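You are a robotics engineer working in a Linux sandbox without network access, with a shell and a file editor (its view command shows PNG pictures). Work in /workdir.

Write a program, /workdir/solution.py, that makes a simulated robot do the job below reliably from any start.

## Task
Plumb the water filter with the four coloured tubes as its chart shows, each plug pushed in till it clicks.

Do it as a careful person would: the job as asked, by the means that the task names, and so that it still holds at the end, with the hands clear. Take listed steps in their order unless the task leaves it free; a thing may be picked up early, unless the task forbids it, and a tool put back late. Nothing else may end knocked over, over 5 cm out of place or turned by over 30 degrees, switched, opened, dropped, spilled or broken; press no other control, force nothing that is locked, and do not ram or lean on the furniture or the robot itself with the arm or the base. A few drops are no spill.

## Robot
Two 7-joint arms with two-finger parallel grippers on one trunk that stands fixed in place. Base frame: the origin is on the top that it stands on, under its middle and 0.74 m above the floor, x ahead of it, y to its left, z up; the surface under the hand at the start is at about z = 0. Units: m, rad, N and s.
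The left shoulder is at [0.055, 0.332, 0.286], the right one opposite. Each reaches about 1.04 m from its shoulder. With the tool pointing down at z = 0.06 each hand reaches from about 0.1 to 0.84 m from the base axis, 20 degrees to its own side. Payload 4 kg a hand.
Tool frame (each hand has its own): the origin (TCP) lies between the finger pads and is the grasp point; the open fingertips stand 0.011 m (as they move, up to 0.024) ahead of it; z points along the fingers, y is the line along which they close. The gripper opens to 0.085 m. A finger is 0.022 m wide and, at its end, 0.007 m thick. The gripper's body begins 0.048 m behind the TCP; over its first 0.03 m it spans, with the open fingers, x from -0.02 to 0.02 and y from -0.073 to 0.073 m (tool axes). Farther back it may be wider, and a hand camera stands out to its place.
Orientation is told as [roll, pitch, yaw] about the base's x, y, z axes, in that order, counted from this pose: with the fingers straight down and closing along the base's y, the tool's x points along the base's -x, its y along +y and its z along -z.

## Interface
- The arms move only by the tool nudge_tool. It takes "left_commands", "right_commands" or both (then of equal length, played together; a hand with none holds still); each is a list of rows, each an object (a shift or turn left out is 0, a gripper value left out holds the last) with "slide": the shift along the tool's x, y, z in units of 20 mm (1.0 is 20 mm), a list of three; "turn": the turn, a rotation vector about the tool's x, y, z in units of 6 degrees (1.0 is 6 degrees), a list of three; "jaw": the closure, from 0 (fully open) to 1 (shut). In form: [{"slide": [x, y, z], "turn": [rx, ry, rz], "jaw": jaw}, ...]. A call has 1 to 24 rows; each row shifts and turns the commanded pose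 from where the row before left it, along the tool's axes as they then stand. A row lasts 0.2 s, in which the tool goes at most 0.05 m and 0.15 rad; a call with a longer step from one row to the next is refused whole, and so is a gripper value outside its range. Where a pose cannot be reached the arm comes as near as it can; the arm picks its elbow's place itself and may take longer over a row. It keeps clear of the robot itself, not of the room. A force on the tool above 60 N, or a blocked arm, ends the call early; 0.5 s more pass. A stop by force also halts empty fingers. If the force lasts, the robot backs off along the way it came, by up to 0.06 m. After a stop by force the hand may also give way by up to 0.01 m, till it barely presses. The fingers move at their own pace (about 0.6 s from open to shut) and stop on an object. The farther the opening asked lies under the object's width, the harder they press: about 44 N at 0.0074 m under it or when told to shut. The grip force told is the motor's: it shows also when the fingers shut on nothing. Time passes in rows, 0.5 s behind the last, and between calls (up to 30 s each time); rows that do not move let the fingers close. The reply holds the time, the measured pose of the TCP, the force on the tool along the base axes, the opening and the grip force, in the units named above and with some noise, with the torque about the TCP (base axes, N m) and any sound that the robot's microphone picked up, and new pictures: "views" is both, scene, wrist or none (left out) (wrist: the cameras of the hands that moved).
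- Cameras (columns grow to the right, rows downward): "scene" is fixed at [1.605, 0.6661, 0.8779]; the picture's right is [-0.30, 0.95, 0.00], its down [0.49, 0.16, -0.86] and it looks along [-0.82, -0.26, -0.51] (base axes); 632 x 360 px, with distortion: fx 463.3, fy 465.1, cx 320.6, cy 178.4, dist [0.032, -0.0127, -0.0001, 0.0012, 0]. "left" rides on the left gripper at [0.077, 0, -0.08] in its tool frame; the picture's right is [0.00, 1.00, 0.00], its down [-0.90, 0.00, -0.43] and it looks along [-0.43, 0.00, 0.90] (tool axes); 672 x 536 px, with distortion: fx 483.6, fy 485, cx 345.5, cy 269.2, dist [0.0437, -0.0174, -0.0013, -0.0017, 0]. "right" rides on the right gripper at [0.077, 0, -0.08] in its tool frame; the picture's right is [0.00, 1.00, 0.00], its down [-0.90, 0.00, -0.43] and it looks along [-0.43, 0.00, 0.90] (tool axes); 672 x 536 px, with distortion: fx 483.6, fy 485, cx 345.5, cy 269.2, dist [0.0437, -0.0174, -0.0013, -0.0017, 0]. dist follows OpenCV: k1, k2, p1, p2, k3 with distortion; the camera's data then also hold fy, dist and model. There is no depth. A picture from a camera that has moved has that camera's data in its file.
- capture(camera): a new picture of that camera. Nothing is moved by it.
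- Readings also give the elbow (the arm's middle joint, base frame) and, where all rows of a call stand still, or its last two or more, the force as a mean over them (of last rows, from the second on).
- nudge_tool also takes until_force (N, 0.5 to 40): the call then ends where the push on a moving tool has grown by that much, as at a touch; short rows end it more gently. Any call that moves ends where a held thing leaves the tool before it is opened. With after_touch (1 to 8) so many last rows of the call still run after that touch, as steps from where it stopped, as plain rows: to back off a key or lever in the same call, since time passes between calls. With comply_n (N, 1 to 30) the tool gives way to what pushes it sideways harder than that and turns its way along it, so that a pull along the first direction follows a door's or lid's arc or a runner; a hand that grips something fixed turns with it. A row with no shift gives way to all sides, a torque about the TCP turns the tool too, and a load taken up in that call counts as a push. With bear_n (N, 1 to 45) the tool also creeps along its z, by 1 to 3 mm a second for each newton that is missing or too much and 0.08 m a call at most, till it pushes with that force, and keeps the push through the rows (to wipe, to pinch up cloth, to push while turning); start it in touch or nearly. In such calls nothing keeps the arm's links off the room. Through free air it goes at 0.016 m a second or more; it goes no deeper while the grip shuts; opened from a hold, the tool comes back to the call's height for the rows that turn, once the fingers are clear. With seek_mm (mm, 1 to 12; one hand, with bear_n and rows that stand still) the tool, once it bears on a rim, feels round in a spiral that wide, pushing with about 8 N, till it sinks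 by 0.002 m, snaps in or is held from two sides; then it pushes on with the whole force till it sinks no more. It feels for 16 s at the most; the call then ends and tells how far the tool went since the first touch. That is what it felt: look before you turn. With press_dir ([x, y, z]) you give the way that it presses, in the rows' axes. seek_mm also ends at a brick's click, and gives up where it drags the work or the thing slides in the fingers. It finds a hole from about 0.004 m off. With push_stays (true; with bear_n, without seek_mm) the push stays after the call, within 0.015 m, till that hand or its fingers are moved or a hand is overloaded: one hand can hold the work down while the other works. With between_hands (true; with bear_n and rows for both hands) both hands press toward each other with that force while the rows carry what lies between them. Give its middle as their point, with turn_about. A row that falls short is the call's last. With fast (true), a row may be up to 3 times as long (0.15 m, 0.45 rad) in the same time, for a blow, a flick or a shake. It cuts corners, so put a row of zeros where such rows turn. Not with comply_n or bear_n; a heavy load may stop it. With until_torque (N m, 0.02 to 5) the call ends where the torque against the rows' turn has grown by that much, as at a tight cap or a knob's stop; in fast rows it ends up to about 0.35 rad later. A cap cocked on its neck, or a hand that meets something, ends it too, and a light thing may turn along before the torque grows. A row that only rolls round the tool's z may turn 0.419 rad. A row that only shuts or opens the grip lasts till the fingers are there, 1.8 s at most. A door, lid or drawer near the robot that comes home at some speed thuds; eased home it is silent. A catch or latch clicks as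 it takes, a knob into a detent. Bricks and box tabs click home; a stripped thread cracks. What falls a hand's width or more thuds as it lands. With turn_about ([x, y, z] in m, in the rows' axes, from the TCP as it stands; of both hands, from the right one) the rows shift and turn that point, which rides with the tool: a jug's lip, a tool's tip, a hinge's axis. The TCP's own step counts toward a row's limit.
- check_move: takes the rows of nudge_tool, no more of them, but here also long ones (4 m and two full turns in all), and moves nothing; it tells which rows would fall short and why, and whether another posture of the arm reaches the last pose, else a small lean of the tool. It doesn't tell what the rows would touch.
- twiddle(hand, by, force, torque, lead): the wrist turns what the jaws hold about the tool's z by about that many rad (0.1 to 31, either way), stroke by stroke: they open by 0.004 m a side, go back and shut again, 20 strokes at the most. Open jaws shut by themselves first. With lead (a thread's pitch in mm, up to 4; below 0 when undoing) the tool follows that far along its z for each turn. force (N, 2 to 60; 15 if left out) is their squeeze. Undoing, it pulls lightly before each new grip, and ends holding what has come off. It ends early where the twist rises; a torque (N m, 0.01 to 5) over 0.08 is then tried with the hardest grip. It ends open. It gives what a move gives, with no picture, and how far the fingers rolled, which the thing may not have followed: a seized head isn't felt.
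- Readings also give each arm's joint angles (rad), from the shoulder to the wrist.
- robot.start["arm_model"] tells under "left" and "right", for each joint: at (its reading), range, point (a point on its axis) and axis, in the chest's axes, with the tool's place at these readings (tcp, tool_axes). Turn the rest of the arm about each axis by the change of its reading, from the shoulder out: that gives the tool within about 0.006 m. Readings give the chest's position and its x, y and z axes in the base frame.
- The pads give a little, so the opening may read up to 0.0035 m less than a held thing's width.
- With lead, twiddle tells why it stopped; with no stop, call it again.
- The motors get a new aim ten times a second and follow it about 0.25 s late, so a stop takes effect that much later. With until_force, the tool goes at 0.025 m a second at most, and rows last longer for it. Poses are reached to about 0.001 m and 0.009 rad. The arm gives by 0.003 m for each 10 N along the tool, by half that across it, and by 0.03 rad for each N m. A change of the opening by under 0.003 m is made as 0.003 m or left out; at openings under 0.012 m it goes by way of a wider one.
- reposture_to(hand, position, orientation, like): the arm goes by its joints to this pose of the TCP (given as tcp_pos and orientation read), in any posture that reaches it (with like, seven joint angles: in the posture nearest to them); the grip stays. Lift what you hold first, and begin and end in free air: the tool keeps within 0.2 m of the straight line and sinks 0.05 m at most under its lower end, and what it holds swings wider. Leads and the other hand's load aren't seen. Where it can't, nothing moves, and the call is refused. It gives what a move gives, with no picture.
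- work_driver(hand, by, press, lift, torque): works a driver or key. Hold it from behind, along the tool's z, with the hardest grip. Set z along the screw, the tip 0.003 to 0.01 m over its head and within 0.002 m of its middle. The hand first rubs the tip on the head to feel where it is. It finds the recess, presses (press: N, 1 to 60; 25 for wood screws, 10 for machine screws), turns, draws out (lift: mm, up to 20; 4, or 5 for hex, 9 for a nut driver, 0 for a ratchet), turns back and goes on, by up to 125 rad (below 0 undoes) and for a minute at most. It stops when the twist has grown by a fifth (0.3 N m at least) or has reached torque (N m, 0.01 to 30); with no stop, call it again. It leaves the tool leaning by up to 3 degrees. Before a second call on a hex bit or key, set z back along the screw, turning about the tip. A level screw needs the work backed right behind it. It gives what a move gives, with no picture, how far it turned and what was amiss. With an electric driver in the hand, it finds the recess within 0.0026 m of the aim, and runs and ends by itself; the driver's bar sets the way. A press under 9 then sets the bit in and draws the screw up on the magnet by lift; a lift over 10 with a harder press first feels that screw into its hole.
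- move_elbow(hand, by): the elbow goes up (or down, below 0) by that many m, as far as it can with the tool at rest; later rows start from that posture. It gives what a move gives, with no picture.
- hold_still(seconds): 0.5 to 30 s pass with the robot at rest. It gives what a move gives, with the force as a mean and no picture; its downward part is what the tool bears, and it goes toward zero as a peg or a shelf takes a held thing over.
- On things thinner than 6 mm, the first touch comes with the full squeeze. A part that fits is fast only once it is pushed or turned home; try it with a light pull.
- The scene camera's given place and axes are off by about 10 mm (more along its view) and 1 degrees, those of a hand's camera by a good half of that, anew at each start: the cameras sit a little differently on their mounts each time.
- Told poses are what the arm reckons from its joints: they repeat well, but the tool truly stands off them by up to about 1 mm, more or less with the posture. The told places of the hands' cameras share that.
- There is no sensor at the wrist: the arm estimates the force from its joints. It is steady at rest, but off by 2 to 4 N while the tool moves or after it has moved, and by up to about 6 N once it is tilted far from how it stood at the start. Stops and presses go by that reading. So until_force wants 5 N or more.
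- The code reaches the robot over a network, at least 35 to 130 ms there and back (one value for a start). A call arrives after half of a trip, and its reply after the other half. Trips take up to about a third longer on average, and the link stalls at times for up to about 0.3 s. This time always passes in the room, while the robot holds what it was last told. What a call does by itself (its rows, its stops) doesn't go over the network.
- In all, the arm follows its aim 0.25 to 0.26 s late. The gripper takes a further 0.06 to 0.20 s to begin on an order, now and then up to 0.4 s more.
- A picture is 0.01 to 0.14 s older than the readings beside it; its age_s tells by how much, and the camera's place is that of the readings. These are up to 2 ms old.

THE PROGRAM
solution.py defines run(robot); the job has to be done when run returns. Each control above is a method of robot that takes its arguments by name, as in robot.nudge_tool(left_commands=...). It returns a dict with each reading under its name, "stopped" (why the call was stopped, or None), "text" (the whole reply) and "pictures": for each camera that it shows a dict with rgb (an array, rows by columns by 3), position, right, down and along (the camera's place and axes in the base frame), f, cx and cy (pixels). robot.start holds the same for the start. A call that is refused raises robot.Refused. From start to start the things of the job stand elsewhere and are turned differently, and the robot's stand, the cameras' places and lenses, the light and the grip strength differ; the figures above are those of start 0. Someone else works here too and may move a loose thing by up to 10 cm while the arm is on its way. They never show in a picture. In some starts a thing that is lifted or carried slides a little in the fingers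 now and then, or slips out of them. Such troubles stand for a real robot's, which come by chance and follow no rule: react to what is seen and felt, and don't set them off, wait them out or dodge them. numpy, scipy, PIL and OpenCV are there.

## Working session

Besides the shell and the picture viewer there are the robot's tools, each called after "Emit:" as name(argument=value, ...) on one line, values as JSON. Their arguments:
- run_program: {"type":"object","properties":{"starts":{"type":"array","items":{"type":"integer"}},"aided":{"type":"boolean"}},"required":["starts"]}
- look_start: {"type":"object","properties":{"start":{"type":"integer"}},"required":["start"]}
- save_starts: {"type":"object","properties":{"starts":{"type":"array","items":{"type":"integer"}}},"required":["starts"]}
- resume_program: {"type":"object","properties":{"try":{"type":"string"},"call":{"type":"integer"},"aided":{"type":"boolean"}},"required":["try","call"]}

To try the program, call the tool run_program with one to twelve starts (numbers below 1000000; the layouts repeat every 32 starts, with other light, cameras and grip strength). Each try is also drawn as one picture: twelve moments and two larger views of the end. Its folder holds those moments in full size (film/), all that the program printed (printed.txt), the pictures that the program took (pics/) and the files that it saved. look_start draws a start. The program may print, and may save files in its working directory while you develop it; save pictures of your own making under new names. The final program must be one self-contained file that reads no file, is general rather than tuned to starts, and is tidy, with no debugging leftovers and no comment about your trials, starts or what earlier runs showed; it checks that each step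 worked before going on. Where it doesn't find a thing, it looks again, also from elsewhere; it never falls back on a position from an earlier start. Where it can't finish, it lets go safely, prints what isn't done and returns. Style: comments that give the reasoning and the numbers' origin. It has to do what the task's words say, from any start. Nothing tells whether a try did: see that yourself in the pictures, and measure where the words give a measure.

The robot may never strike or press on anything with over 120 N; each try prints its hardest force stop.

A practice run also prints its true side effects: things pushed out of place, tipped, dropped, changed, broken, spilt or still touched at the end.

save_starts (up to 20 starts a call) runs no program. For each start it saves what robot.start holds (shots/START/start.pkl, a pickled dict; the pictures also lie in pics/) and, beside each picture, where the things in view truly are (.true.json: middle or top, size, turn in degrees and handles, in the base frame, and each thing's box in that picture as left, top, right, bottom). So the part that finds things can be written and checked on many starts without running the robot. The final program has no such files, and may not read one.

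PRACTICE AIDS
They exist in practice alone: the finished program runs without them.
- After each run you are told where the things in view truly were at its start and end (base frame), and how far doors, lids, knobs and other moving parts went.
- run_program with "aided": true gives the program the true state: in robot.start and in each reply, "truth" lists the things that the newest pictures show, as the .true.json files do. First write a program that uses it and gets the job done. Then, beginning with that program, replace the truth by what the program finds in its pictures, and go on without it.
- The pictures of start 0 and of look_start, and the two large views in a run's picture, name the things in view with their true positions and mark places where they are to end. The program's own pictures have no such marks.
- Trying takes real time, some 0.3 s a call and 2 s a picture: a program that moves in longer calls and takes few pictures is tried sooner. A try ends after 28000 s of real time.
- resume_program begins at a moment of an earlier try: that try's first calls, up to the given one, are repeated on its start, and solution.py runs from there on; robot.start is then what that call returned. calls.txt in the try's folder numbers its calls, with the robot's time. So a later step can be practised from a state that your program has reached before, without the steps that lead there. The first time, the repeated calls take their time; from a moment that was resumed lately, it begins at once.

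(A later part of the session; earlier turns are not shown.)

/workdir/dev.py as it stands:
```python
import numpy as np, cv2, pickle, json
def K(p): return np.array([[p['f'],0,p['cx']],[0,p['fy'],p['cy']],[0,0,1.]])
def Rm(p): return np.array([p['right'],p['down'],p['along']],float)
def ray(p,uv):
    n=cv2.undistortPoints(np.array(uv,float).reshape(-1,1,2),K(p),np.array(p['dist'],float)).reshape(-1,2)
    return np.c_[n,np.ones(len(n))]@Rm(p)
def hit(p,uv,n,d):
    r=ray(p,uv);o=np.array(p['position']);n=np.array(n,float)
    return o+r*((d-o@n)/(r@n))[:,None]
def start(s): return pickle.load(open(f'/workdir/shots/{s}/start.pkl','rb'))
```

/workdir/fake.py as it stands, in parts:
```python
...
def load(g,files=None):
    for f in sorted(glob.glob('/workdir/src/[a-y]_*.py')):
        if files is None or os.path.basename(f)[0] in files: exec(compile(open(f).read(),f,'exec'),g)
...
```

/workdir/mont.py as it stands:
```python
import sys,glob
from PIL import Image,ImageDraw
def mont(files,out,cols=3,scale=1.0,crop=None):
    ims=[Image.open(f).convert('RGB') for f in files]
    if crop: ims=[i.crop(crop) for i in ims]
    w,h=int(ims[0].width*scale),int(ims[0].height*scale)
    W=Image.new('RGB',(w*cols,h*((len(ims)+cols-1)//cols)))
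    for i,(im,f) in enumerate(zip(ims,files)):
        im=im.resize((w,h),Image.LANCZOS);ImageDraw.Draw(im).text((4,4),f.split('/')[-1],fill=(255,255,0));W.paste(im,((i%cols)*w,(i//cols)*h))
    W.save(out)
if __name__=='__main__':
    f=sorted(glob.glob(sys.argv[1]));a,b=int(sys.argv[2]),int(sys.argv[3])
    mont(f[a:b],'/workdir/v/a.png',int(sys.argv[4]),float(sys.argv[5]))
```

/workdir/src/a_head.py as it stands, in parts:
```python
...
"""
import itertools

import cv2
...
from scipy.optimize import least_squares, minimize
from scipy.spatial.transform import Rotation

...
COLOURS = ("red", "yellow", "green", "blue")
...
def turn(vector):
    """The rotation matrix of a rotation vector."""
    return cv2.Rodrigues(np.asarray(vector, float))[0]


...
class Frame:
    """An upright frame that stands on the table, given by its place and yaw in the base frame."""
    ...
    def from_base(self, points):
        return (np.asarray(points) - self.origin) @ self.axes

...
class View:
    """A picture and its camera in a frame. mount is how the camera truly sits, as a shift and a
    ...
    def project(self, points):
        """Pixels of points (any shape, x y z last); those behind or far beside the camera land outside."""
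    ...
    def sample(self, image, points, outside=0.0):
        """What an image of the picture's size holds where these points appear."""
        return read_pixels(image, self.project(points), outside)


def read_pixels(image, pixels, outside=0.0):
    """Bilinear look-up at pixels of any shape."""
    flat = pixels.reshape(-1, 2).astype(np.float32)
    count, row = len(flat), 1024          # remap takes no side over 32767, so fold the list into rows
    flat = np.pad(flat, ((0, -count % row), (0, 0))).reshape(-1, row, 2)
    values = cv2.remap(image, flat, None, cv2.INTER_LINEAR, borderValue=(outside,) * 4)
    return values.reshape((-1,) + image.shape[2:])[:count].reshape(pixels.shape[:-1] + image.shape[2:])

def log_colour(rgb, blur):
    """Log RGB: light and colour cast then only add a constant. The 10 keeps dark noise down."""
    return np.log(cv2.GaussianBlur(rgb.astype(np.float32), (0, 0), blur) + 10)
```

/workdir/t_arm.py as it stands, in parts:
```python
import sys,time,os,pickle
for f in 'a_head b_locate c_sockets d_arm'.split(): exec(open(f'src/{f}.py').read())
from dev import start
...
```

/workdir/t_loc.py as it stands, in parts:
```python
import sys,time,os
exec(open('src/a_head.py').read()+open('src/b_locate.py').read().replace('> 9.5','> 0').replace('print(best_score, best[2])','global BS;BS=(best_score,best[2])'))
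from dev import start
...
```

```bash
cd /workdir && cat > data.py <<'E'
from fake import *
import json,re
from PIL import Image
def pic(f):
    p=json.load(open(f[:-4]+'.json')); p['rgb']=np.array(Image.open(f).convert('RGB'))
    for k in('position','right','down','along'): p[k]=np.array(p[k])
    return p
def cal(d):
    v=np.array([l for l in open(d+'/printed.txt') if l.startswith('CAL')][-1].split()[1:10],float); return Frame(*v[:3]),v[3:]
def views(d):
    f,m=cal(d); out=[]
    for x in sorted(glob.glob(d+'/pics/*.png')):
        if '000_' in x or 'scene' in x: continue
        v=View(pic(x),f,m); v.name=x; out.append(v)
    return out
def truth(n,frame):
    t=json.load(open(f'/workdir/shots/{n}/pics/000_scene.true.json')); return t
RUNS=[d for d in sorted(glob.glob('/workdir/runs/0[01][09]_start*')) if 'CAL' in open(d+'/printed.txt').read()]
E
python3 -c "
from data import *
print(RUNS); print(json.dumps(truth(2,None))[:700])
fs=[]
from mont import mont
for d in RUNS[5:]:
    v=views(d); fs+=[v[k].name for k in (6,7,9,10)]
mont(fs,'v/a.png',6,0.47)"
```

```text
['/workdir/runs/009_start17', '/workdir/runs/009_start19', '/workdir/runs/009_start2', '/workdir/runs/009_start7', '/workdir/runs/009_start8', '/workdir/runs/010_start10', '/workdir/runs/010_start18', '/workdir/runs/010_start25', '/workdir/runs/010_start28', '/workdir/runs/010_start56', '/workdir/runs/010_start6', '/workdir/runs/010_start62']
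{"time_s": 0.0, "things": [{"name": "red tube", "centre": [0.716, 0.403, 0.004], "corners": [[0.739, 0.34, 0.003], [0.783, 0.384, 0.003], [0.657, 0.488, 0.008], [0.624, 0.415, 0.008]], "top_z": 0.008, "box": [296, 256, 356, 301]}, {"name": "red tube plug", "centre": [0.604, 0.424, 0.008], "size": [0.016, 0.016, 0.049], "yaw": 66.0, "tilt": 90, "foot_top_z": [0.0, 0.016], "box": [331, 247, 342, 259]}, {"name": "red tube plug", "centre": [0.637, 0.497, 0.008], "size": [0.016, 0.016, 0.049], "yaw": 66.0, "tilt": 90, "foot_top_z": [0.0, 0.016], "box": [353, 260, 364, 272]}, {"name": "yellow tube", "centre": [0.579, 0.168, 0.004], "corners": [[0.617, 0.107, 0.003], [0.646, 0.146, 0.003], [0.537, 
```

View /workdir/v/a.png

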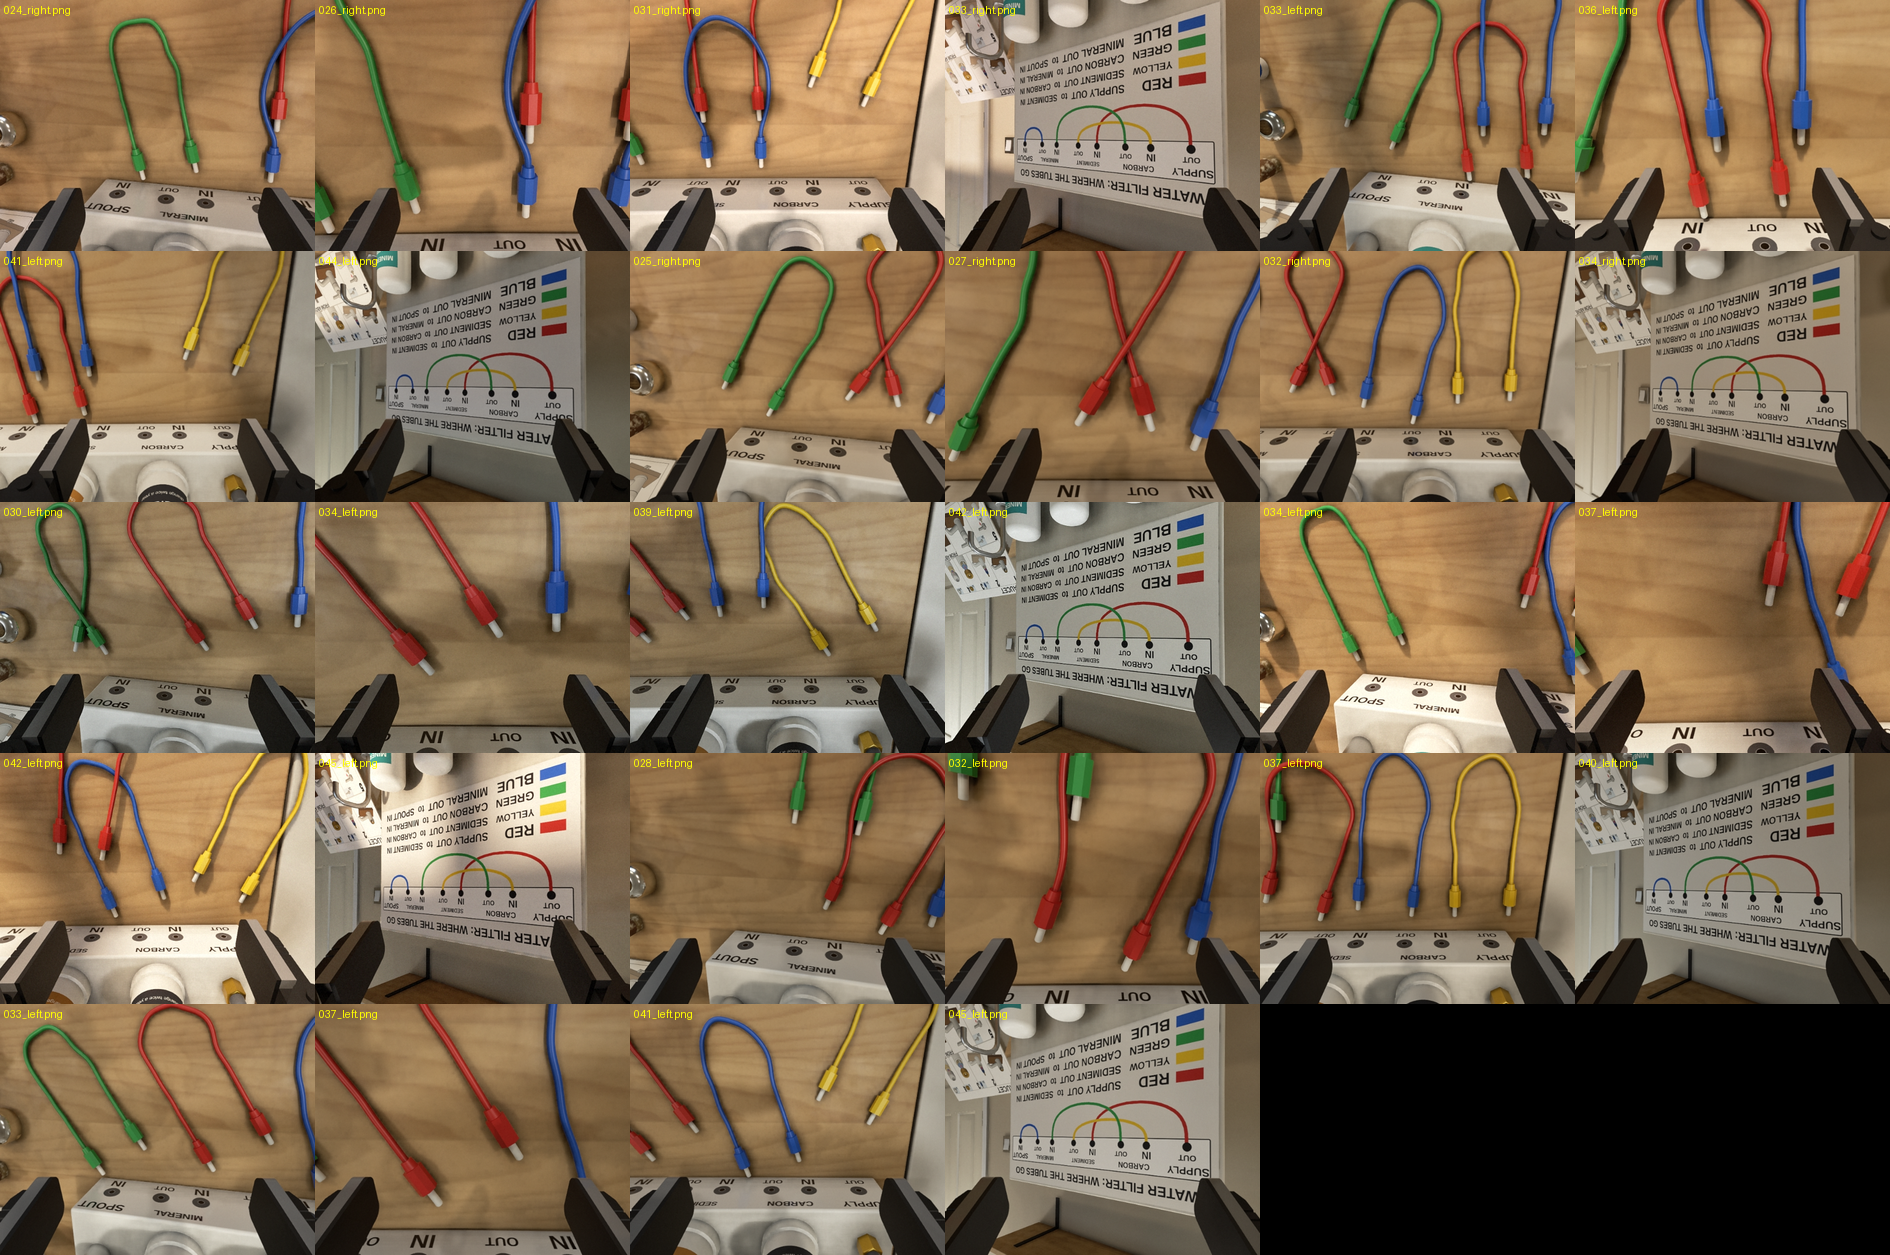

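```bash
cd /workdir && cat >> data.py <<'E'
def true_plugs(n,frame):
    out=[]
    th=truth(n,None)['things']
    for t in th:
        if t['name'].endswith('plug'):
            c=frame.from_base(t['centre']); a=np.radians(t['yaw']+90); d=np.array([np.cos(a),np.sin(a),0])@frame.axes
            mid=frame.from_base([u for u in th if u['name']==t['name'][:-5]][0]['centre'])
            if d@(c-mid)<0: d=-d
            out.append((t['name'].split()[0],c-0.0045*d,d))
    return out
def nstart(d): return int(d.split('start')[-1])
E
cat > t_col.py <<'E'
from data import *
W=np.full((900,1800,3),255,np.uint8)
COL={'red':(255,0,0),'yellow':(200,180,0),'green':(0,170,0),'blue':(0,0,255),'stem':(200,0,200),'wood':(130,90,50)}
for d in RUNS:
    f,m=cal(d); tp=true_plugs(nstart(d),f); S={k:[] for k in COL}; meds=[]
    for v in views(d)[1:10]:
        L=log_colour(v.rgb,0.7)
        g=np.stack(np.meshgrid(np.arange(0.02,0.25,0.004),np.arange(-0.25,0.3,0.004),[0.0]),-1).reshape(-1,3)
        px=v.project(g); s=v.sample(L,g,np.nan); s=s[~np.isnan(s[:,0])&(px[:,1]<330)]
        if len(s)<200: continue
        med=np.median(s,0); meds.append(med); S['wood'].append(s[::7]-med)
        for c,p,dd in tp:
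            w=np.cross(Z,dd)
            pts=np.array([p+a*dd+b*w for a in np.linspace(-0.008,0.008,5) for b in np.linspace(-0.005,0.005,5)])
            st=np.array([p+a*dd+b*w for a in np.linspace(0.022,0.026,3) for b in np.linspace(-0.001,0.001,3)])
            if v.project(p+0.03*dd)[1]>325: continue
            for k,q in((c,pts),('stem',st)):
                s=v.sample(L,q,np.nan); S[k].append(s[~np.isnan(s[:,0])]-med)
    ch=lambda a:np.c_[a[:,0]-a[:,1],a[:,1]-a[:,2],a.mean(1)]
    print(nstart(d),'wood',ch(np.array(meds)).mean(0).round(2),ch(np.array(meds)).std(0).round(2),*[k[0]+str(np.median(ch(np.vstack(S[k])),0).round(2)) for k in list(COL)[:5]])
    for k in ['wood']+list(COL)[:5]:
        for a,b,l in ch(np.vstack(S[k])):
            cv2.circle(W,(int(450+a*280),int(450-b*280)),1,COL[k],-1); cv2.circle(W,(int(1350+l*280),int(450-b*280)),1,COL[k],-1)
for t in np.arange(-1.5,1.6,0.5):
    cv2.line(W,(0,int(450-t*280)),(1800,int(450-t*280)),(200,200,200)); cv2.line(W,(int(450+t*280),0),(int(450+t*280),900),(200,200,200)); cv2.line(W,(int(1350+t*280),0),(int(1350+t*280),900),(200,200,200))
cv2.imwrite('v/a.png',W[...,::-1])
E
python3 t_col.py
```

```text
17 wood [0.15 0.27 4.95] [0.01 0.02 0.06] r[ 0.97 -0.2  -0.58] y[-0.04  0.77  0.12] g[-1.    0.33 -0.63] b[-0.74 -0.93 -0.42] s[-0.17 -0.26  0.37]
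19 wood [0.2  0.32 4.89] [0.01 0.02 0.07] r[ 0.92 -0.19 -0.56] y[-0.02  0.98 -0.15] g[-0.96  0.31 -0.48] b[-0.73 -0.94 -0.35] s[-0.17 -0.26  0.34]
2 wood [0.27 0.41 5.01] [0.02 0.02 0.1 ] r[ 0.8  -0.2  -0.41] y[-0.03  0.92 -0.12] g[-0.81  0.22 -0.3 ] b[-0.69 -0.91 -0.38] s[-0.19 -0.29  0.38]
7 wood [0.26 0.41 4.86] [0.01 0.02 0.12] r[ 0.99 -0.16 -0.58] y[-0.01  1.11 -0.09] g[-1.03  0.4  -0.61] b[-0.76 -0.95 -0.37] s[-0.2  -0.29  0.42]
8 wood [0.25 0.36 4.86] [0.02 0.02 0.09] r[ 0.86 -0.19 -0.5 ] y[-0.05  0.93  0.03] g[-0.74  0.16 -0.24] b[-0.69 -0.93 -0.31] s[-0.17 -0.26  0.33]
10 wood [0.27 0.37 4.87] [0.02 0.02 0.1 ] r[ 0.96 -0.16 -0.55] y[-0.1   0.58  0.21] g[-0.92  0.32 -0.41] b[-0.71 -0.94 -0.35] s[-0.19 -0.27  0.4 ]
18 wood [0.25 0.39 4.86] [0.01 0.02 0.05] r[ 0.87 -0.17 -0.47] y[-0.08  1.03 -0.04] g[-0.95  0.29 -0.4 ] b[-0.77 -0.96 -0.37] s[-0.2  -0.28  0.31]
25 wood [0.25 0.38 4.78] [0.   0.01 0.06] r[ 0.94 -0.16 -0.62] y[-0.04  1.   -0.04] g[-0.98  0.37 -0.58] b[-0.71 -0.95 -0.34] s[-0.18 -0.26  0.26]
28 wood [0.17 0.3  4.78] [0.01 0.02 0.09] r[ 0.91 -0.21 -0.54] y[-0.03  0.92 -0.06] g[-0.84  0.27 -0.52] b[-0.72 -0.91 -0.35] s[-0.17 -0.26  0.37]
56 wood [0.28 0.4  4.85] [0.02 0.03 0.06] r[ 1.02 -0.15 -0.69] y[-0.13  0.91  0.11] g[-1.04  0.34 -0.37] b[-0.72 -0.95 -0.28] s[-0.21 -0.29  0.3 ]
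6 wood [0.26 0.39 4.64] [0.01 0.02 0.07] r[ 0.95 -0.16 -0.52] y[-0.03  1.03 -0.14] g[-1.04  0.37 -0.36] b[-0.77 -0.96 -0.39] s[-0.2  -0.28  0.46]
62 wood [0.22 0.35 4.78] [0.01 0.02 0.05] r[ 0.87 -0.2  -0.39] y[-0.04  0.79  0.01] g[-0.91  0.28 -0.34] b[-0.77 -0.94 -0.48] s[-0.19 -0.28  0.42]
```

View /workdir/v/a.png

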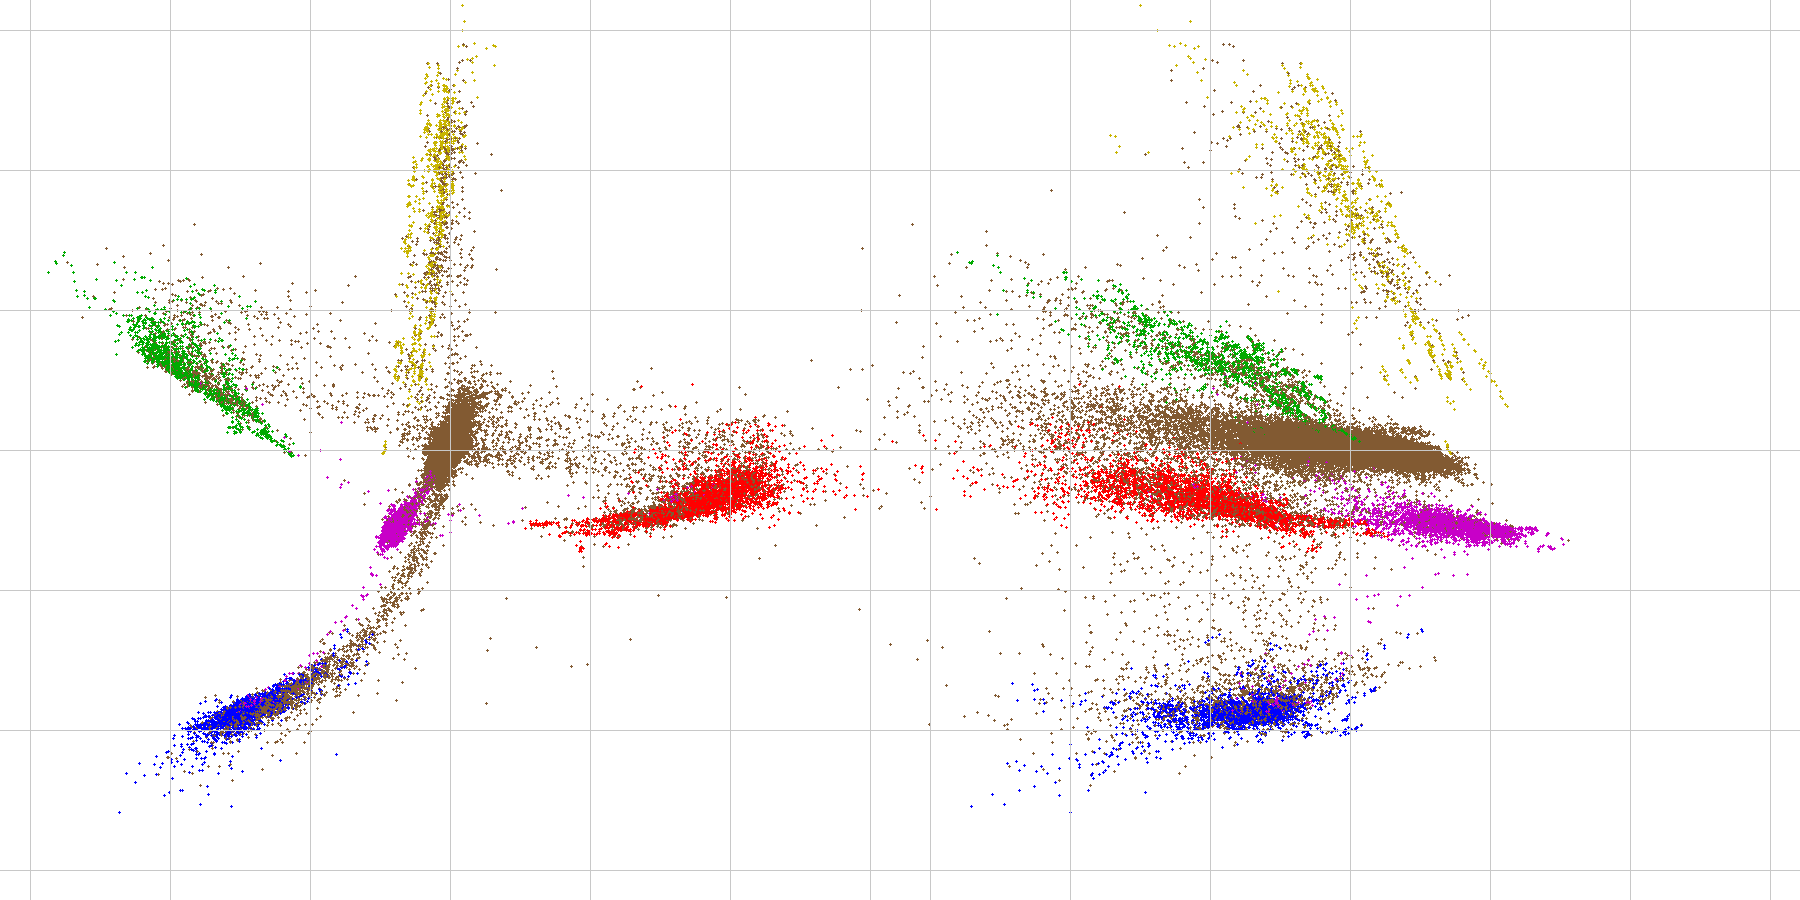

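```bash
cd /workdir && python3 - <<'E'
from mont import mont
import glob
f=[x for x in sorted(glob.glob('runs/004_start16/pics/*right.png')) if '000' not in x]
mont(f[0:8],'v/a.png',4,1.4,(200,150,540,536))
E
```

```text
(no output)
```

View /workdir/v/a.png

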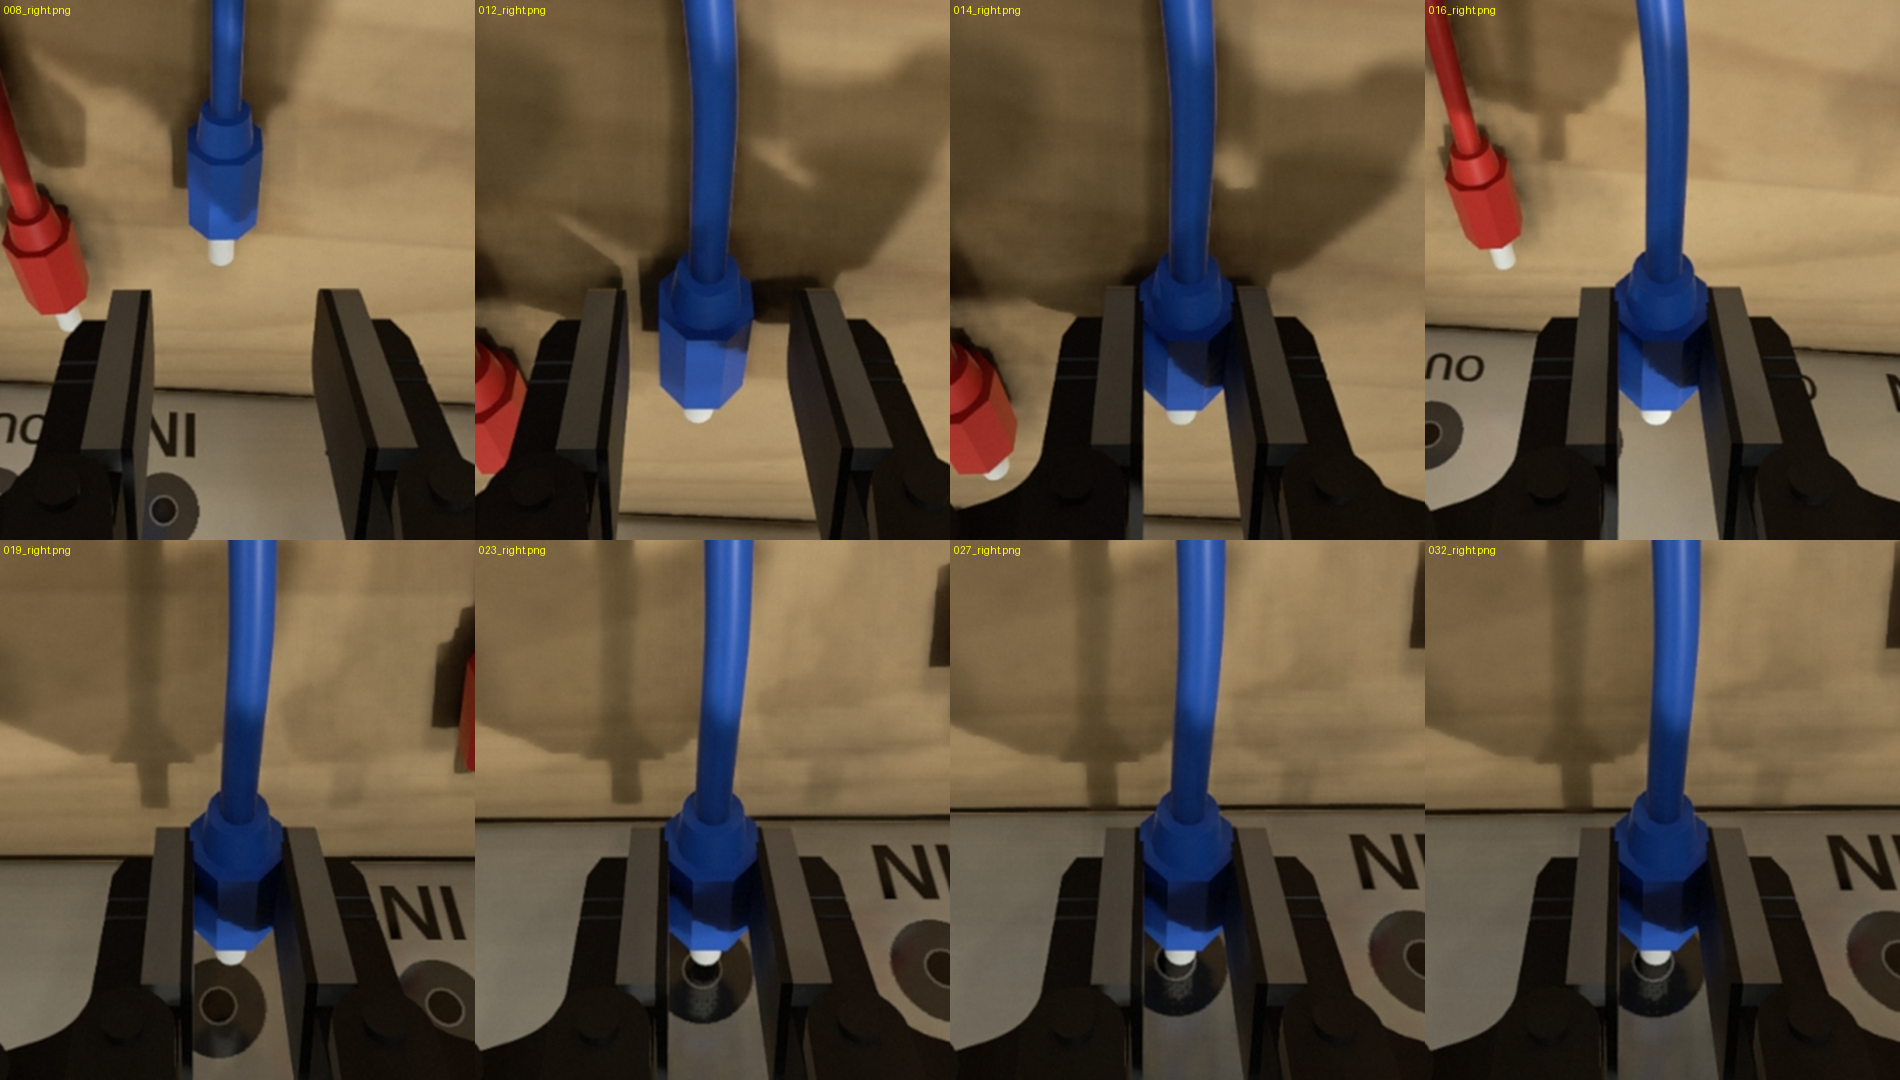

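```bash
cd /workdir && git init -q . 2>/dev/null; mv src/e_start.py src/f_start.py; mv src/d_arm.py src/e_arm.py; cat > src/d_plugs.py <<'E'
# ---------------------------------------------------------------- tubes and plugs in pictures

# A plug along its axis, from the middle of its eight-sided body: (from, to, radius there, radius there).
BODY = (-0.012, 0.012, 0.00866, 0.00866)
COLLAR = (-0.020, -0.012, 0.005, 0.006)
TUBE_END = (-0.028, -0.020, 0.003, 0.003)
TIP = 0.029                     # the end of the white stem
LYING = 0.008                   # the axis' height on the table: half the body's 16 mm across flats
WHITE = len(COLOURS)            # the number of the stems' map, after those of the colours
FINGER_ROW = 330                # the hand's own fingers show below this row of its camera
TABLE = np.stack(np.meshgrid(np.arange(0.01, 0.27, 0.005), np.arange(-0.28, 0.34, 0.005), 0.0), -1).reshape(-1, 3)


def ramp(values, low, high):
    return np.clip((values - low) / (high - low), 0, 1)


def tint_maps(view):
    """How surely each pixel is red, yellow, green, blue or white. Log colour ratios are taken against
    the table's, which cancels light and cast; each ramp is centred half way from the table to its colour."""
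    image = log_colour(view.rgb, 0.8)
    pixels = view.project(TABLE)
    table = read_pixels(image, pixels[pixels[:, 1] < FINGER_ROW], np.nan)
    image -= np.nanmedian(table if np.isfinite(table).sum() > 100 else image.reshape(-1, 3), axis=0)
    redder, less_blue = image[..., 0] - image[..., 1], image[..., 1] - image[..., 2]
    maps = [ramp(redder, 0.2, 0.5),
            ramp(less_blue - 1.5 * redder + 0.3 * image.mean(axis=2), 0.25, 0.55) * ramp(redder, -0.42, -0.25),
            ramp(-redder, 0.25, 0.5) * ramp(less_blue - redder, 0.15, 0.45),
            ramp(-less_blue, 0.45, 0.7)]
    return maps + [ramp(-redder - less_blue, 0.2, 0.35) * (1 - np.max(maps, axis=0))]


class Plug:
    """A plug: the number of its colour, the middle of its body, and axes with x toward its tip."""

    def __init__(self, colour, middle, axes, match=0.0):
        self.colour, self.middle, self.axes, self.match = colour, middle, axes, match

    def at(self, local):
        return self.middle + np.asarray(local) @ self.axes.T

    @property
    def yaw(self):
        """The hand's yaw, in degrees, that goes with the plug; nought when it points at the face."""
        return np.degrees(np.arctan2(-self.axes[1, 0], -self.axes[0, 0]))


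def spots(along, across):
    return np.array([(a, side * b, 0) for a in along for b in across for side in (1, -1)]) / 1000


def find_plugs(view, low=(0.005, -0.40), high=(0.34, 0.38)):
    """The plugs that lie between two corners of the table, best match first. A plug is a wide patch
    of colour with its tube behind it and its stem ahead; what another tube hides counts half."""
    places = np.stack(np.meshgrid(np.arange(low[0], high[0], 0.002), np.arange(low[1], high[1], 0.002), LYING), -1)[:, :, 0]
    headings = np.array([turn(a * Z) for a in np.radians(np.arange(0, 360, 7.5))])
    found = []
    for colour in range(len(COLOURS)):
        own, others = view.tints[colour], view.hiding(colour)
        wide = cv2.blur(view.sample(own, places), (7, 7)) > 0.55
        if not wide.any():
            continue

        def share(image, pattern):
            return view.sample(image, places[wide][:, None, None] + pattern @ headings.transpose(0, 2, 1)).mean(axis=-1)

        shown = own + 0.5 * others
        match = (share(shown, spots((-10, -5, 0, 5, 10), (2, 6.5))) * 0.4
                 + share(shown, spots((-16, -22, -28), (1,))) * 0.25
                 + share(view.tints[WHITE] + 0.5 * others, spots((19, 22, 25), (1,))) * 0.35
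                 - share(own, np.vstack([spots((18, 23), (0, 5)), spots((-20, -26), (8,)), spots((-8, 8), (12,))])) * 0.5)
        while match.max() > 0.55:
            place, heading = np.unravel_index(match.argmax(), match.shape)
            found.append(Plug(colour, places[wide][place], headings[heading], match.max()))
            match[np.linalg.norm(places[wide] - found[-1].middle, axis=1) < 0.015] = 0
    return sorted(found, key=lambda plug: -plug.match)


def outside(view, plug, part, pixels):
    """By how many pixels these lie outside the outline of a part of a plug."""
    angles = (np.arange(8) + 0.5) * np.pi / 4 if part is BODY else np.arange(16) * np.pi / 8
    corners = np.vstack([np.c_[np.full(len(angles), end), radius * np.cos(angles), radius * np.sin(angles)]
                         for end, radius in zip(part[:2], part[2:])])
    sides = ConvexHull(view.project(plug.at(corners))).equations
    return (pixels @ sides[:, :2].T + sides[:, 2]).max(axis=1)


def fit_plug(view, guess, shift, spin):
    """Lays the plug's outline over its colour in a view. shift (m) and spin (rad) are how far it may be
    from the guess along and about the guess's axes. The match is the share of the outline that fits."""
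    scale = view.focal[0] / np.linalg.norm(guess.middle - view.position) / 1000      # pixels a mm

    def placed(numbers):
        return Plug(guess.colour, guess.at(numbers[:3] * shift), guess.axes @ turn(numbers[3:] * spin))

    numbers = np.zeros(6)
    for blur in (1.5 * scale + 1, 0.4 * scale + 1):
        plug = placed(numbers)
        reach = np.arange(-32, 32, 0.5) * scale
        pixels = view.project(plug.middle) + np.stack(np.meshgrid(reach, reach), -1).reshape(-1, 2)
        edge = np.minimum(outside(view, plug, BODY, pixels), outside(view, plug, COLLAR, pixels))
        # Where the tube leaves the plug its course is unknown, so only a short piece of it counts.
        onward = outside(view, plug, (-0.05, -0.03, 0.005, 0.004), pixels)
        pixels = pixels[(np.abs(edge) < 2 * blur + scale) & ((onward > 0) | (edge < 0))]
        seen = read_pixels(cv2.GaussianBlur(view.tints[guess.colour], (0, 0), blur / 2.5), pixels)
        weight = 1 - read_pixels(view.hiding(guess.colour), pixels, 1.0)

        def misfit(numbers):
            edge = np.min([outside(view, placed(numbers), part, pixels) for part in (BODY, COLLAR, TUBE_END)], axis=0)
            return np.r_[weight * (ramp(-edge, -blur, blur) - seen), 0.7 * numbers]

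        fit = least_squares(misfit, numbers, loss="soft_l1", f_scale=0.3, ftol=1e-4, max_nfev=30)
        numbers = fit.x
    plug = placed(numbers)
    plug.match = np.mean(np.abs(fit.fun[:-6][weight > 0.5]) < 0.4) if np.mean(weight > 0.5) > 0.4 else 0.0
    return plug


E
python3 - <<'E'
s=open('src/a_head.py').read()
s=s.replace("import itertools\n","import functools\nimport itertools\n").replace("from scipy.spatial.transform","from scipy.spatial import ConvexHull\nfrom scipy.spatial.transform")
s=s.replace('''        return read_pixels(image, self.project(points), outside)
''','''        return read_pixels(image, self.project(points), outside)

    @functools.cached_property
    def tints(self):
        return tint_maps(self)

    def hiding(self, colour):
        """Where tubes of the other colours show."""
        return np.max([self.tints[other] for other in range(len(COLOURS)) if other != colour], axis=0)
''')
open('src/a_head.py','w').write(s)
E
sed -i "s/'a_head b_locate c_sockets d_arm'/'a_head b_locate c_sockets d_plugs e_arm'/" t_arm.py
cat > t_plug.py <<'E'
from data import *
E=[];bad=[]
for d in RUNS:
    f,m=cal(d); tp=true_plugs(nstart(d),f); vs=views(d); t=time.time()
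    for v in vs[6:10]:
        if v.axes[2,2]>-0.8: continue
        ps=find_plugs(v); used=set(); line=[]
        for p in ps:
            q=fit_plug(v,p,np.array([0.003,0.003,0.0003]),np.array([0.001,0.02,0.15]))
            k=int(np.argmin([np.linalg.norm(c-q.middle)+(n!=COLOURS[p.colour]) for n,c,_ in tp])); n,c,dd=tp[k]
            e=(q.middle-c)*1000; a=np.degrees(np.arctan2(np.cross(dd,q.axes[:,0])[2],dd@q.axes[:,0]))
            if np.linalg.norm(e)>3 or abs(a)>5 or q.match<0.85: line.append('%s m%.2f/%.2f e%s a%.0f px%s'%(COLOURS[p.colour],p.match,q.match,e.round(1),a,v.project(q.middle).round()))
            if np.linalg.norm(e)<6: used.add(k); E.append([*e,a,p.match,q.match,v.position[2]])
        for k,(n,c,dd) in enumerate(tp):
            px=v.project(np.array([c+0.03*dd,c-0.03*dd]))
            if k not in used and (px>0).all() and (px<[672,330]).all(): line.append('MISSED %s %s'%(n,px[0].round()))
        if line: print(nstart(d),v.name[-13:],line)
    print('time %.1f'%(time.time()-t))
E=np.array(E)
for lo,hi in((0,0.25),(0.25,1)):
    s=E[(E[:,-1]>lo)&(E[:,-1]<hi)];print(len(s),s.mean(0),s.std(0),s.min(0))
E
python3 t_plug.py
```

```text
17 /026_left.png ['blue m1.00/1.00 e[-0.8  1.8 -2.9] a-4 px[108. 372.]', 'blue m1.00/1.00 e[-1.8  3.2 -7.1] a-1 px[214. 353.]', 'blue m0.71/1.00 e[-1.   2.  -3.4] a-3 px[108. 373.]', 'blue m0.66/0.74 e[192.3   9.2 -23.5] a133 px[ 89. 109.]', 'blue m0.58/0.73 e[180.8  28.3 -32.2] a-47 px[ 71. 127.]']
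17 /033_left.png ['red m1.00/0.99 e[1.  1.3 6. ] a-1 px[390. 295.]', 'blue m1.00/0.99 e[-1.1  0.2 -3.3] a0 px[637. 382.]', 'red m1.00/0.98 e[-0.1  1.2  4.2] a1 px[382. 255.]', 'red m0.67/0.82 e[ 9.4 -3.8 17.9] a-167 px[387. 244.]', 'blue m0.61/0.70 e[192.   -0.6 -24.8] a130 px[521. 103.]', 'green m0.56/0.90 e[0.6 1.8 0. ] a-180 px[318. 334.]', 'MISSED red [355. 312.]']
17 /035_left.png ['blue m1.00/1.00 e[-2.   1.9 -3.5] a0 px[228. 426.]', 'yellow m0.98/0.99 e[0.2 2.1 0.1] a-7 px[652. 206.]', 'red m0.98/1.00 e[ 2.5 -3.6  8.1] a-1 px[ 46. 303.]', 'red m0.67/0.78 e[ 6.4 -6.3  7. ] a-169 px[ 27. 232.]']
time 6.9
19 /031_left.png ['blue m1.00/1.00 e[-0.5  1.8 -2.7] a-2 px[211. 325.]', 'red m0.99/1.00 e[ 0.8 -2.   2.2] a-1 px[ 44. 315.]', 'red m0.58/0.61 e[161.3   5.2  -0.3] a170 px[ 7. 85.]']
19 /037_left.png ['red m1.00/1.00 e[0.3 0.3 3.5] a0 px[433. 327.]', 'green m0.65/0.70 e[180.4  -9.4  -0.9] a71 px[516.  57.]']
19 /039_left.png ['blue m1.00/0.98 e[-3.  -1.9 -6.6] a-1 px[546. 350.]']
time 4.6
2 /031_left.png ['blue m1.00/0.99 e[-3.6  0.6 -6.6] a-1 px[254. 366.]', 'yellow m0.72/0.78 e[ 6.2 -0.4  0.2] a-168 px[374. 232.]', 'red m0.59/0.82 e[72.8 22.7 -0. ] a177 px[ 12. 246.]']
2 /036_left.png ['green m0.61/0.81 e[ 4.1 -1.4  0. ] a177 px[390. 236.]']
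2 /039_left.png ['blue m1.00/1.00 e[-3.7 -2.5 -4.5] a1 px[440. 417.]', 'yellow m0.72/0.84 e[20.9 31.7 59.8] a158 px[676. 203.]', 'green m0.63/0.85 e[ 2.7 -2.   0. ] a170 px[ 48. 220.]', 'red m0.57/0.78 e[145.8  59.8 -51.6] a177 px[37. 75.]']
time 5.8
7 /031_left.png ['blue m1.00/1.00 e[-3.1  1.6 -6.9] a-1 px[205. 363.]', 'red m0.99/1.00 e[ 0.5 -1.7  3.3] a-1 px[150. 294.]']
7 /037_left.png ['blue m1.00/1.00 e[-1.5 -1.8 -3.8] a1 px[632. 393.]']
7 /040_left.png ['blue m0.89/0.77 e[-13.2 -19.5 -37.2] a13 px[549. 394.]', 'blue m0.76/0.81 e[ 1.5 -1.1 -0.3] a-9 px[545. 406.]']
time 3.1
8 028_right.png ['red m1.00/0.99 e[ 1.5 -3.6  0.7] a-2 px[155. 277.]', 'blue m1.00/1.00 e[-2.5 -1.9 -7.1] a-1 px[272. 382.]', 'red m1.00/0.99 e[ 1.7 -4.8  2.6] a-1 px[ 46. 293.]', 'yellow m0.99/1.00 e[ 0.3 -3.   0. ] a-3 px[482. 274.]', 'yellow m0.57/0.84 e[ 147.2 -130.1    0. ] a107 px[584. -10.]']
8 031_right.png ['green m1.00/1.00 e[ 1.  -3.2 -0.1] a-2 px[257. 376.]', 'green m1.00/1.00 e[ 1.5 -2.8 -0.1] a-2 px[341. 323.]', 'red m0.95/0.98 e[ 1.7 -3.   0. ] a0 px[574. 285.]']
8 033_right.png ['blue m1.00/1.00 e[-3.4 -4.5 -5. ] a1 px[469. 445.]', 'red m1.00/1.00 e[ 1.4 -3.2  1.8] a0 px[130. 315.]', 'blue m0.80/0.80 e[-31.6 -51.  -74.9] a12 px[633. 391.]', 'blue m0.59/0.76 e[-23.2 -44.8 -68. ] a-7 px[631. 385.]']
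time 4.0
10 024_right.png ['blue m1.00/1.00 e[-0.9  1.9 -2.8] a1 px[581. 345.]', 'blue m0.71/0.88 e[ 3.1  2.7 -0. ] a-171 px[582. 340.]']
10 026_right.png ['blue m1.00/1.00 e[-3.   0.1 -1.8] a1 px[452. 400.]', 'blue m0.70/0.87 e[ 1.2  0.6 -0.1] a-175 px[452. 393.]']
10 029_right.png ['red m1.00/0.99 e[-0.8 -2.2  1.8] a-1 px[ 53. 230.]', 'blue m1.00/0.99 e[-2.6  1.5 -2.5] a1 px[ 83. 401.]', 'blue m1.00/1.00 e[-3.   0.7 -2.6] a-1 px[281. 402.]', 'blue m0.72/0.86 e[ 0.7  0.5 -0.7] a168 px[ 82. 396.]', 'red m0.65/0.75 e[3.5 0.1 0. ] a178 px[270. 210.]']
10 031_right.png ['red m1.00/0.99 e[-1.4  0.4  4.4] a-0 px[273. 214.]', 'red m1.00/0.98 e[-0.4 -2.5  8. ] a-1 px[151. 218.]', 'blue m1.00/1.00 e[-2.8  2.2 -1.8] a-1 px[279. 319.]', 'blue m1.00/1.00 e[-4.   4.3 -6. ] a-1 px[163. 317.]', 'blue m0.70/0.87 e[ 1.8  1.8 -0.1] a169 px[163. 313.]', 'red m0.65/0.81 e[ 66.7  28.9 -57.4] a-177 px[131. 111.]', 'red m0.63/0.79 e[ 5.3 -4.1 12.7] a-162 px[149. 210.]', 'red m0.61/0.89 e[-1.   1.3  0.1] a175 px[273. 212.]', 'blue m0.59/0.84 e[ 1.2  1.9 -0. ] a176 px[278. 314.]', 'MISSED red [158. 259.]']
time 9.7
18 /033_left.png ['blue m0.98/1.00 e[-1.3 -1.  -2.8] a2 px[609. 241.]']
18 /038_left.png ['red m0.96/0.83 e[ -2.9   6.6 -10.9] a-1 px[100. 378.]', 'red m0.58/0.89 e[2.2 0.  0. ] a10 px[101. 380.]']
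18 /041_left.png ['red m1.00/0.99 e[ 1.3 -2.8  3.5] a1 px[ 65. 330.]', 'blue m0.98/0.98 e[-1.   1.5 -2.5] a-2 px[185. 227.]', 'blue m0.95/0.99 e[-0.8  1.7 -2.8] a-4 px[ 74. 236.]']
time 4.5
25 025_right.png ['blue m0.94/1.00 e[-0.4  2.4 -1.8] a1 px[657. 324.]']
25 027_right.png ['green m1.00/1.00 e[ 0.1  2.7 -1.3] a-0 px[ 39. 391.]', 'blue m1.00/1.00 e[-0.3  1.1 -2.8] a0 px[552. 363.]']
25 029_right.png ['blue m0.87/0.92 e[ -2.    5.7 -12.2] a6 px[195. 353.]']
25 032_right.png ['blue m1.00/1.00 e[-0.7  3.2 -3.8] a-0 px[227. 296.]', 'red m1.00/1.00 e[ 2.  -1.4  4.3] a0 px[ 84. 266.]']
time 4.0
28 /030_left.png ['red m1.00/1.00 e[1.6 1.8 2.8] a0 px[523. 228.]', 'red m1.00/1.00 e[2.3 0.7 2.5] a-1 px[416. 279.]', 'blue m0.99/1.00 e[ 0.7 -0.  -3.4] a1 px[637. 216.]', 'green m0.94/0.92 e[ 4.  -1.4  6.5] a11 px[205. 289.]', 'green m0.93/0.83 e[ 12.1 -15.8  23.6] a-10 px[169. 277.]', 'MISSED green [230. 327.]', 'MISSED green [165. 321.]']
28 /034_left.png ['blue m1.00/1.00 e[ 1.   0.1 -2.8] a1 px[515. 202.]']
28 /036_left.png ['blue m0.97/1.00 e[ 1.3  2.2 -2.9] a-1 px[117. 200.]', 'blue m0.59/0.79 e[ 6.1  0.2 -0.1] a177 px[290. 152.]']
28 /039_left.png ['blue m0.99/1.00 e[ 1.5  1.8 -2.8] a-0 px[185. 202.]', 'red m0.74/0.97 e[ 3.2 -0.4  0. ] a-3 px[ 10. 265.]', 'blue m0.58/0.81 e[ 5.2  0.2 -0. ] a175 px[284. 176.]']
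time 4.5
56 /034_left.png ['red m0.67/0.76 e[ 4.2 -0.3  0.1] a169 px[577. 166.]']
56 /037_left.png ['blue m0.80/0.79 e[-25.6 -36.3 -79.9] a10 px[559. 356.]', 'red m0.62/0.76 e[ 5.4 -1.5 -0.1] a174 px[429. 127.]']
56 /039_left.png ['red m0.57/0.75 e[ 14.1 -26.6  44.6] a-170 px[-9. 90.]', 'blue m0.55/0.84 e[ 1.3  0.9 -0. ] a168 px[203. 384.]']
56 /042_left.png ['red m1.00/0.99 e[-0.9 -0.7  3. ] a1 px[224. 187.]', 'red m1.00/0.99 e[ 0.4 -4.3  8.3] a-0 px[128. 171.]', 'blue m0.70/0.76 e[175.2  57.9 -35.3] a153 px[139.  51.]', 'red m0.69/0.76 e[ 4.8 -6.9 13.2] a171 px[128. 164.]', 'MISSED red [126. 216.]']
time 7.1
6 /028_left.png ['green m0.65/0.84 e[ 8.9  2.7 23.7] a-166 px[498. 103.]', 'red m0.56/0.73 e[140.2 -36.  -36.1] a169 px[508.  54.]']
6 /034_left.png ['blue m1.00/1.00 e[-1.5  2.  -2.9] a-1 px[160. 361.]']
6 /037_left.png ['red m1.00/1.00 e[ 0.3 -2.8  2.6] a0 px[ 21. 280.]', 'blue m1.00/1.00 e[-1.1  1.4 -2.8] a-1 px[210. 295.]', 'red m0.64/0.71 e[154.3   1.8 -66.8] a179 px[36. 43.]', 'green m0.64/0.84 e[  7.9 -13.   22.5] a-159 px[ 34. 106.]']
time 6.5
62 /033_left.png ['green m1.00/1.00 e[-0.8  0.9 -0. ] a6 px[198. 330.]', 'red m1.00/1.00 e[-0.4  1.8  3.7] a-0 px[555. 256.]']
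62 /039_left.png ['blue m1.00/1.00 e[-1.7  1.2 -2.3] a0 px[211. 426.]']
62 /041_left.png ['blue m1.00/1.00 e[-1.5  1.2 -2.8] a-0 px[239. 332.]']
time 3.4
82 [-0.19   0.144 -0.307  8.199  0.924  0.98   0.198] [ 1.383  1.147  1.137 45.921  0.137  0.052  0.016] [  -3.01    -3.238   -3.503 -174.762    0.552    0.752    0.18 ]
128 [0.077 0.155 0.026 5.228 0.963 0.986 0.332] [ 1.246  1.549  1.597 43.208  0.097  0.039  0.018] [  -2.797   -4.845   -3.794 -179.712    0.563    0.755    0.298]
```

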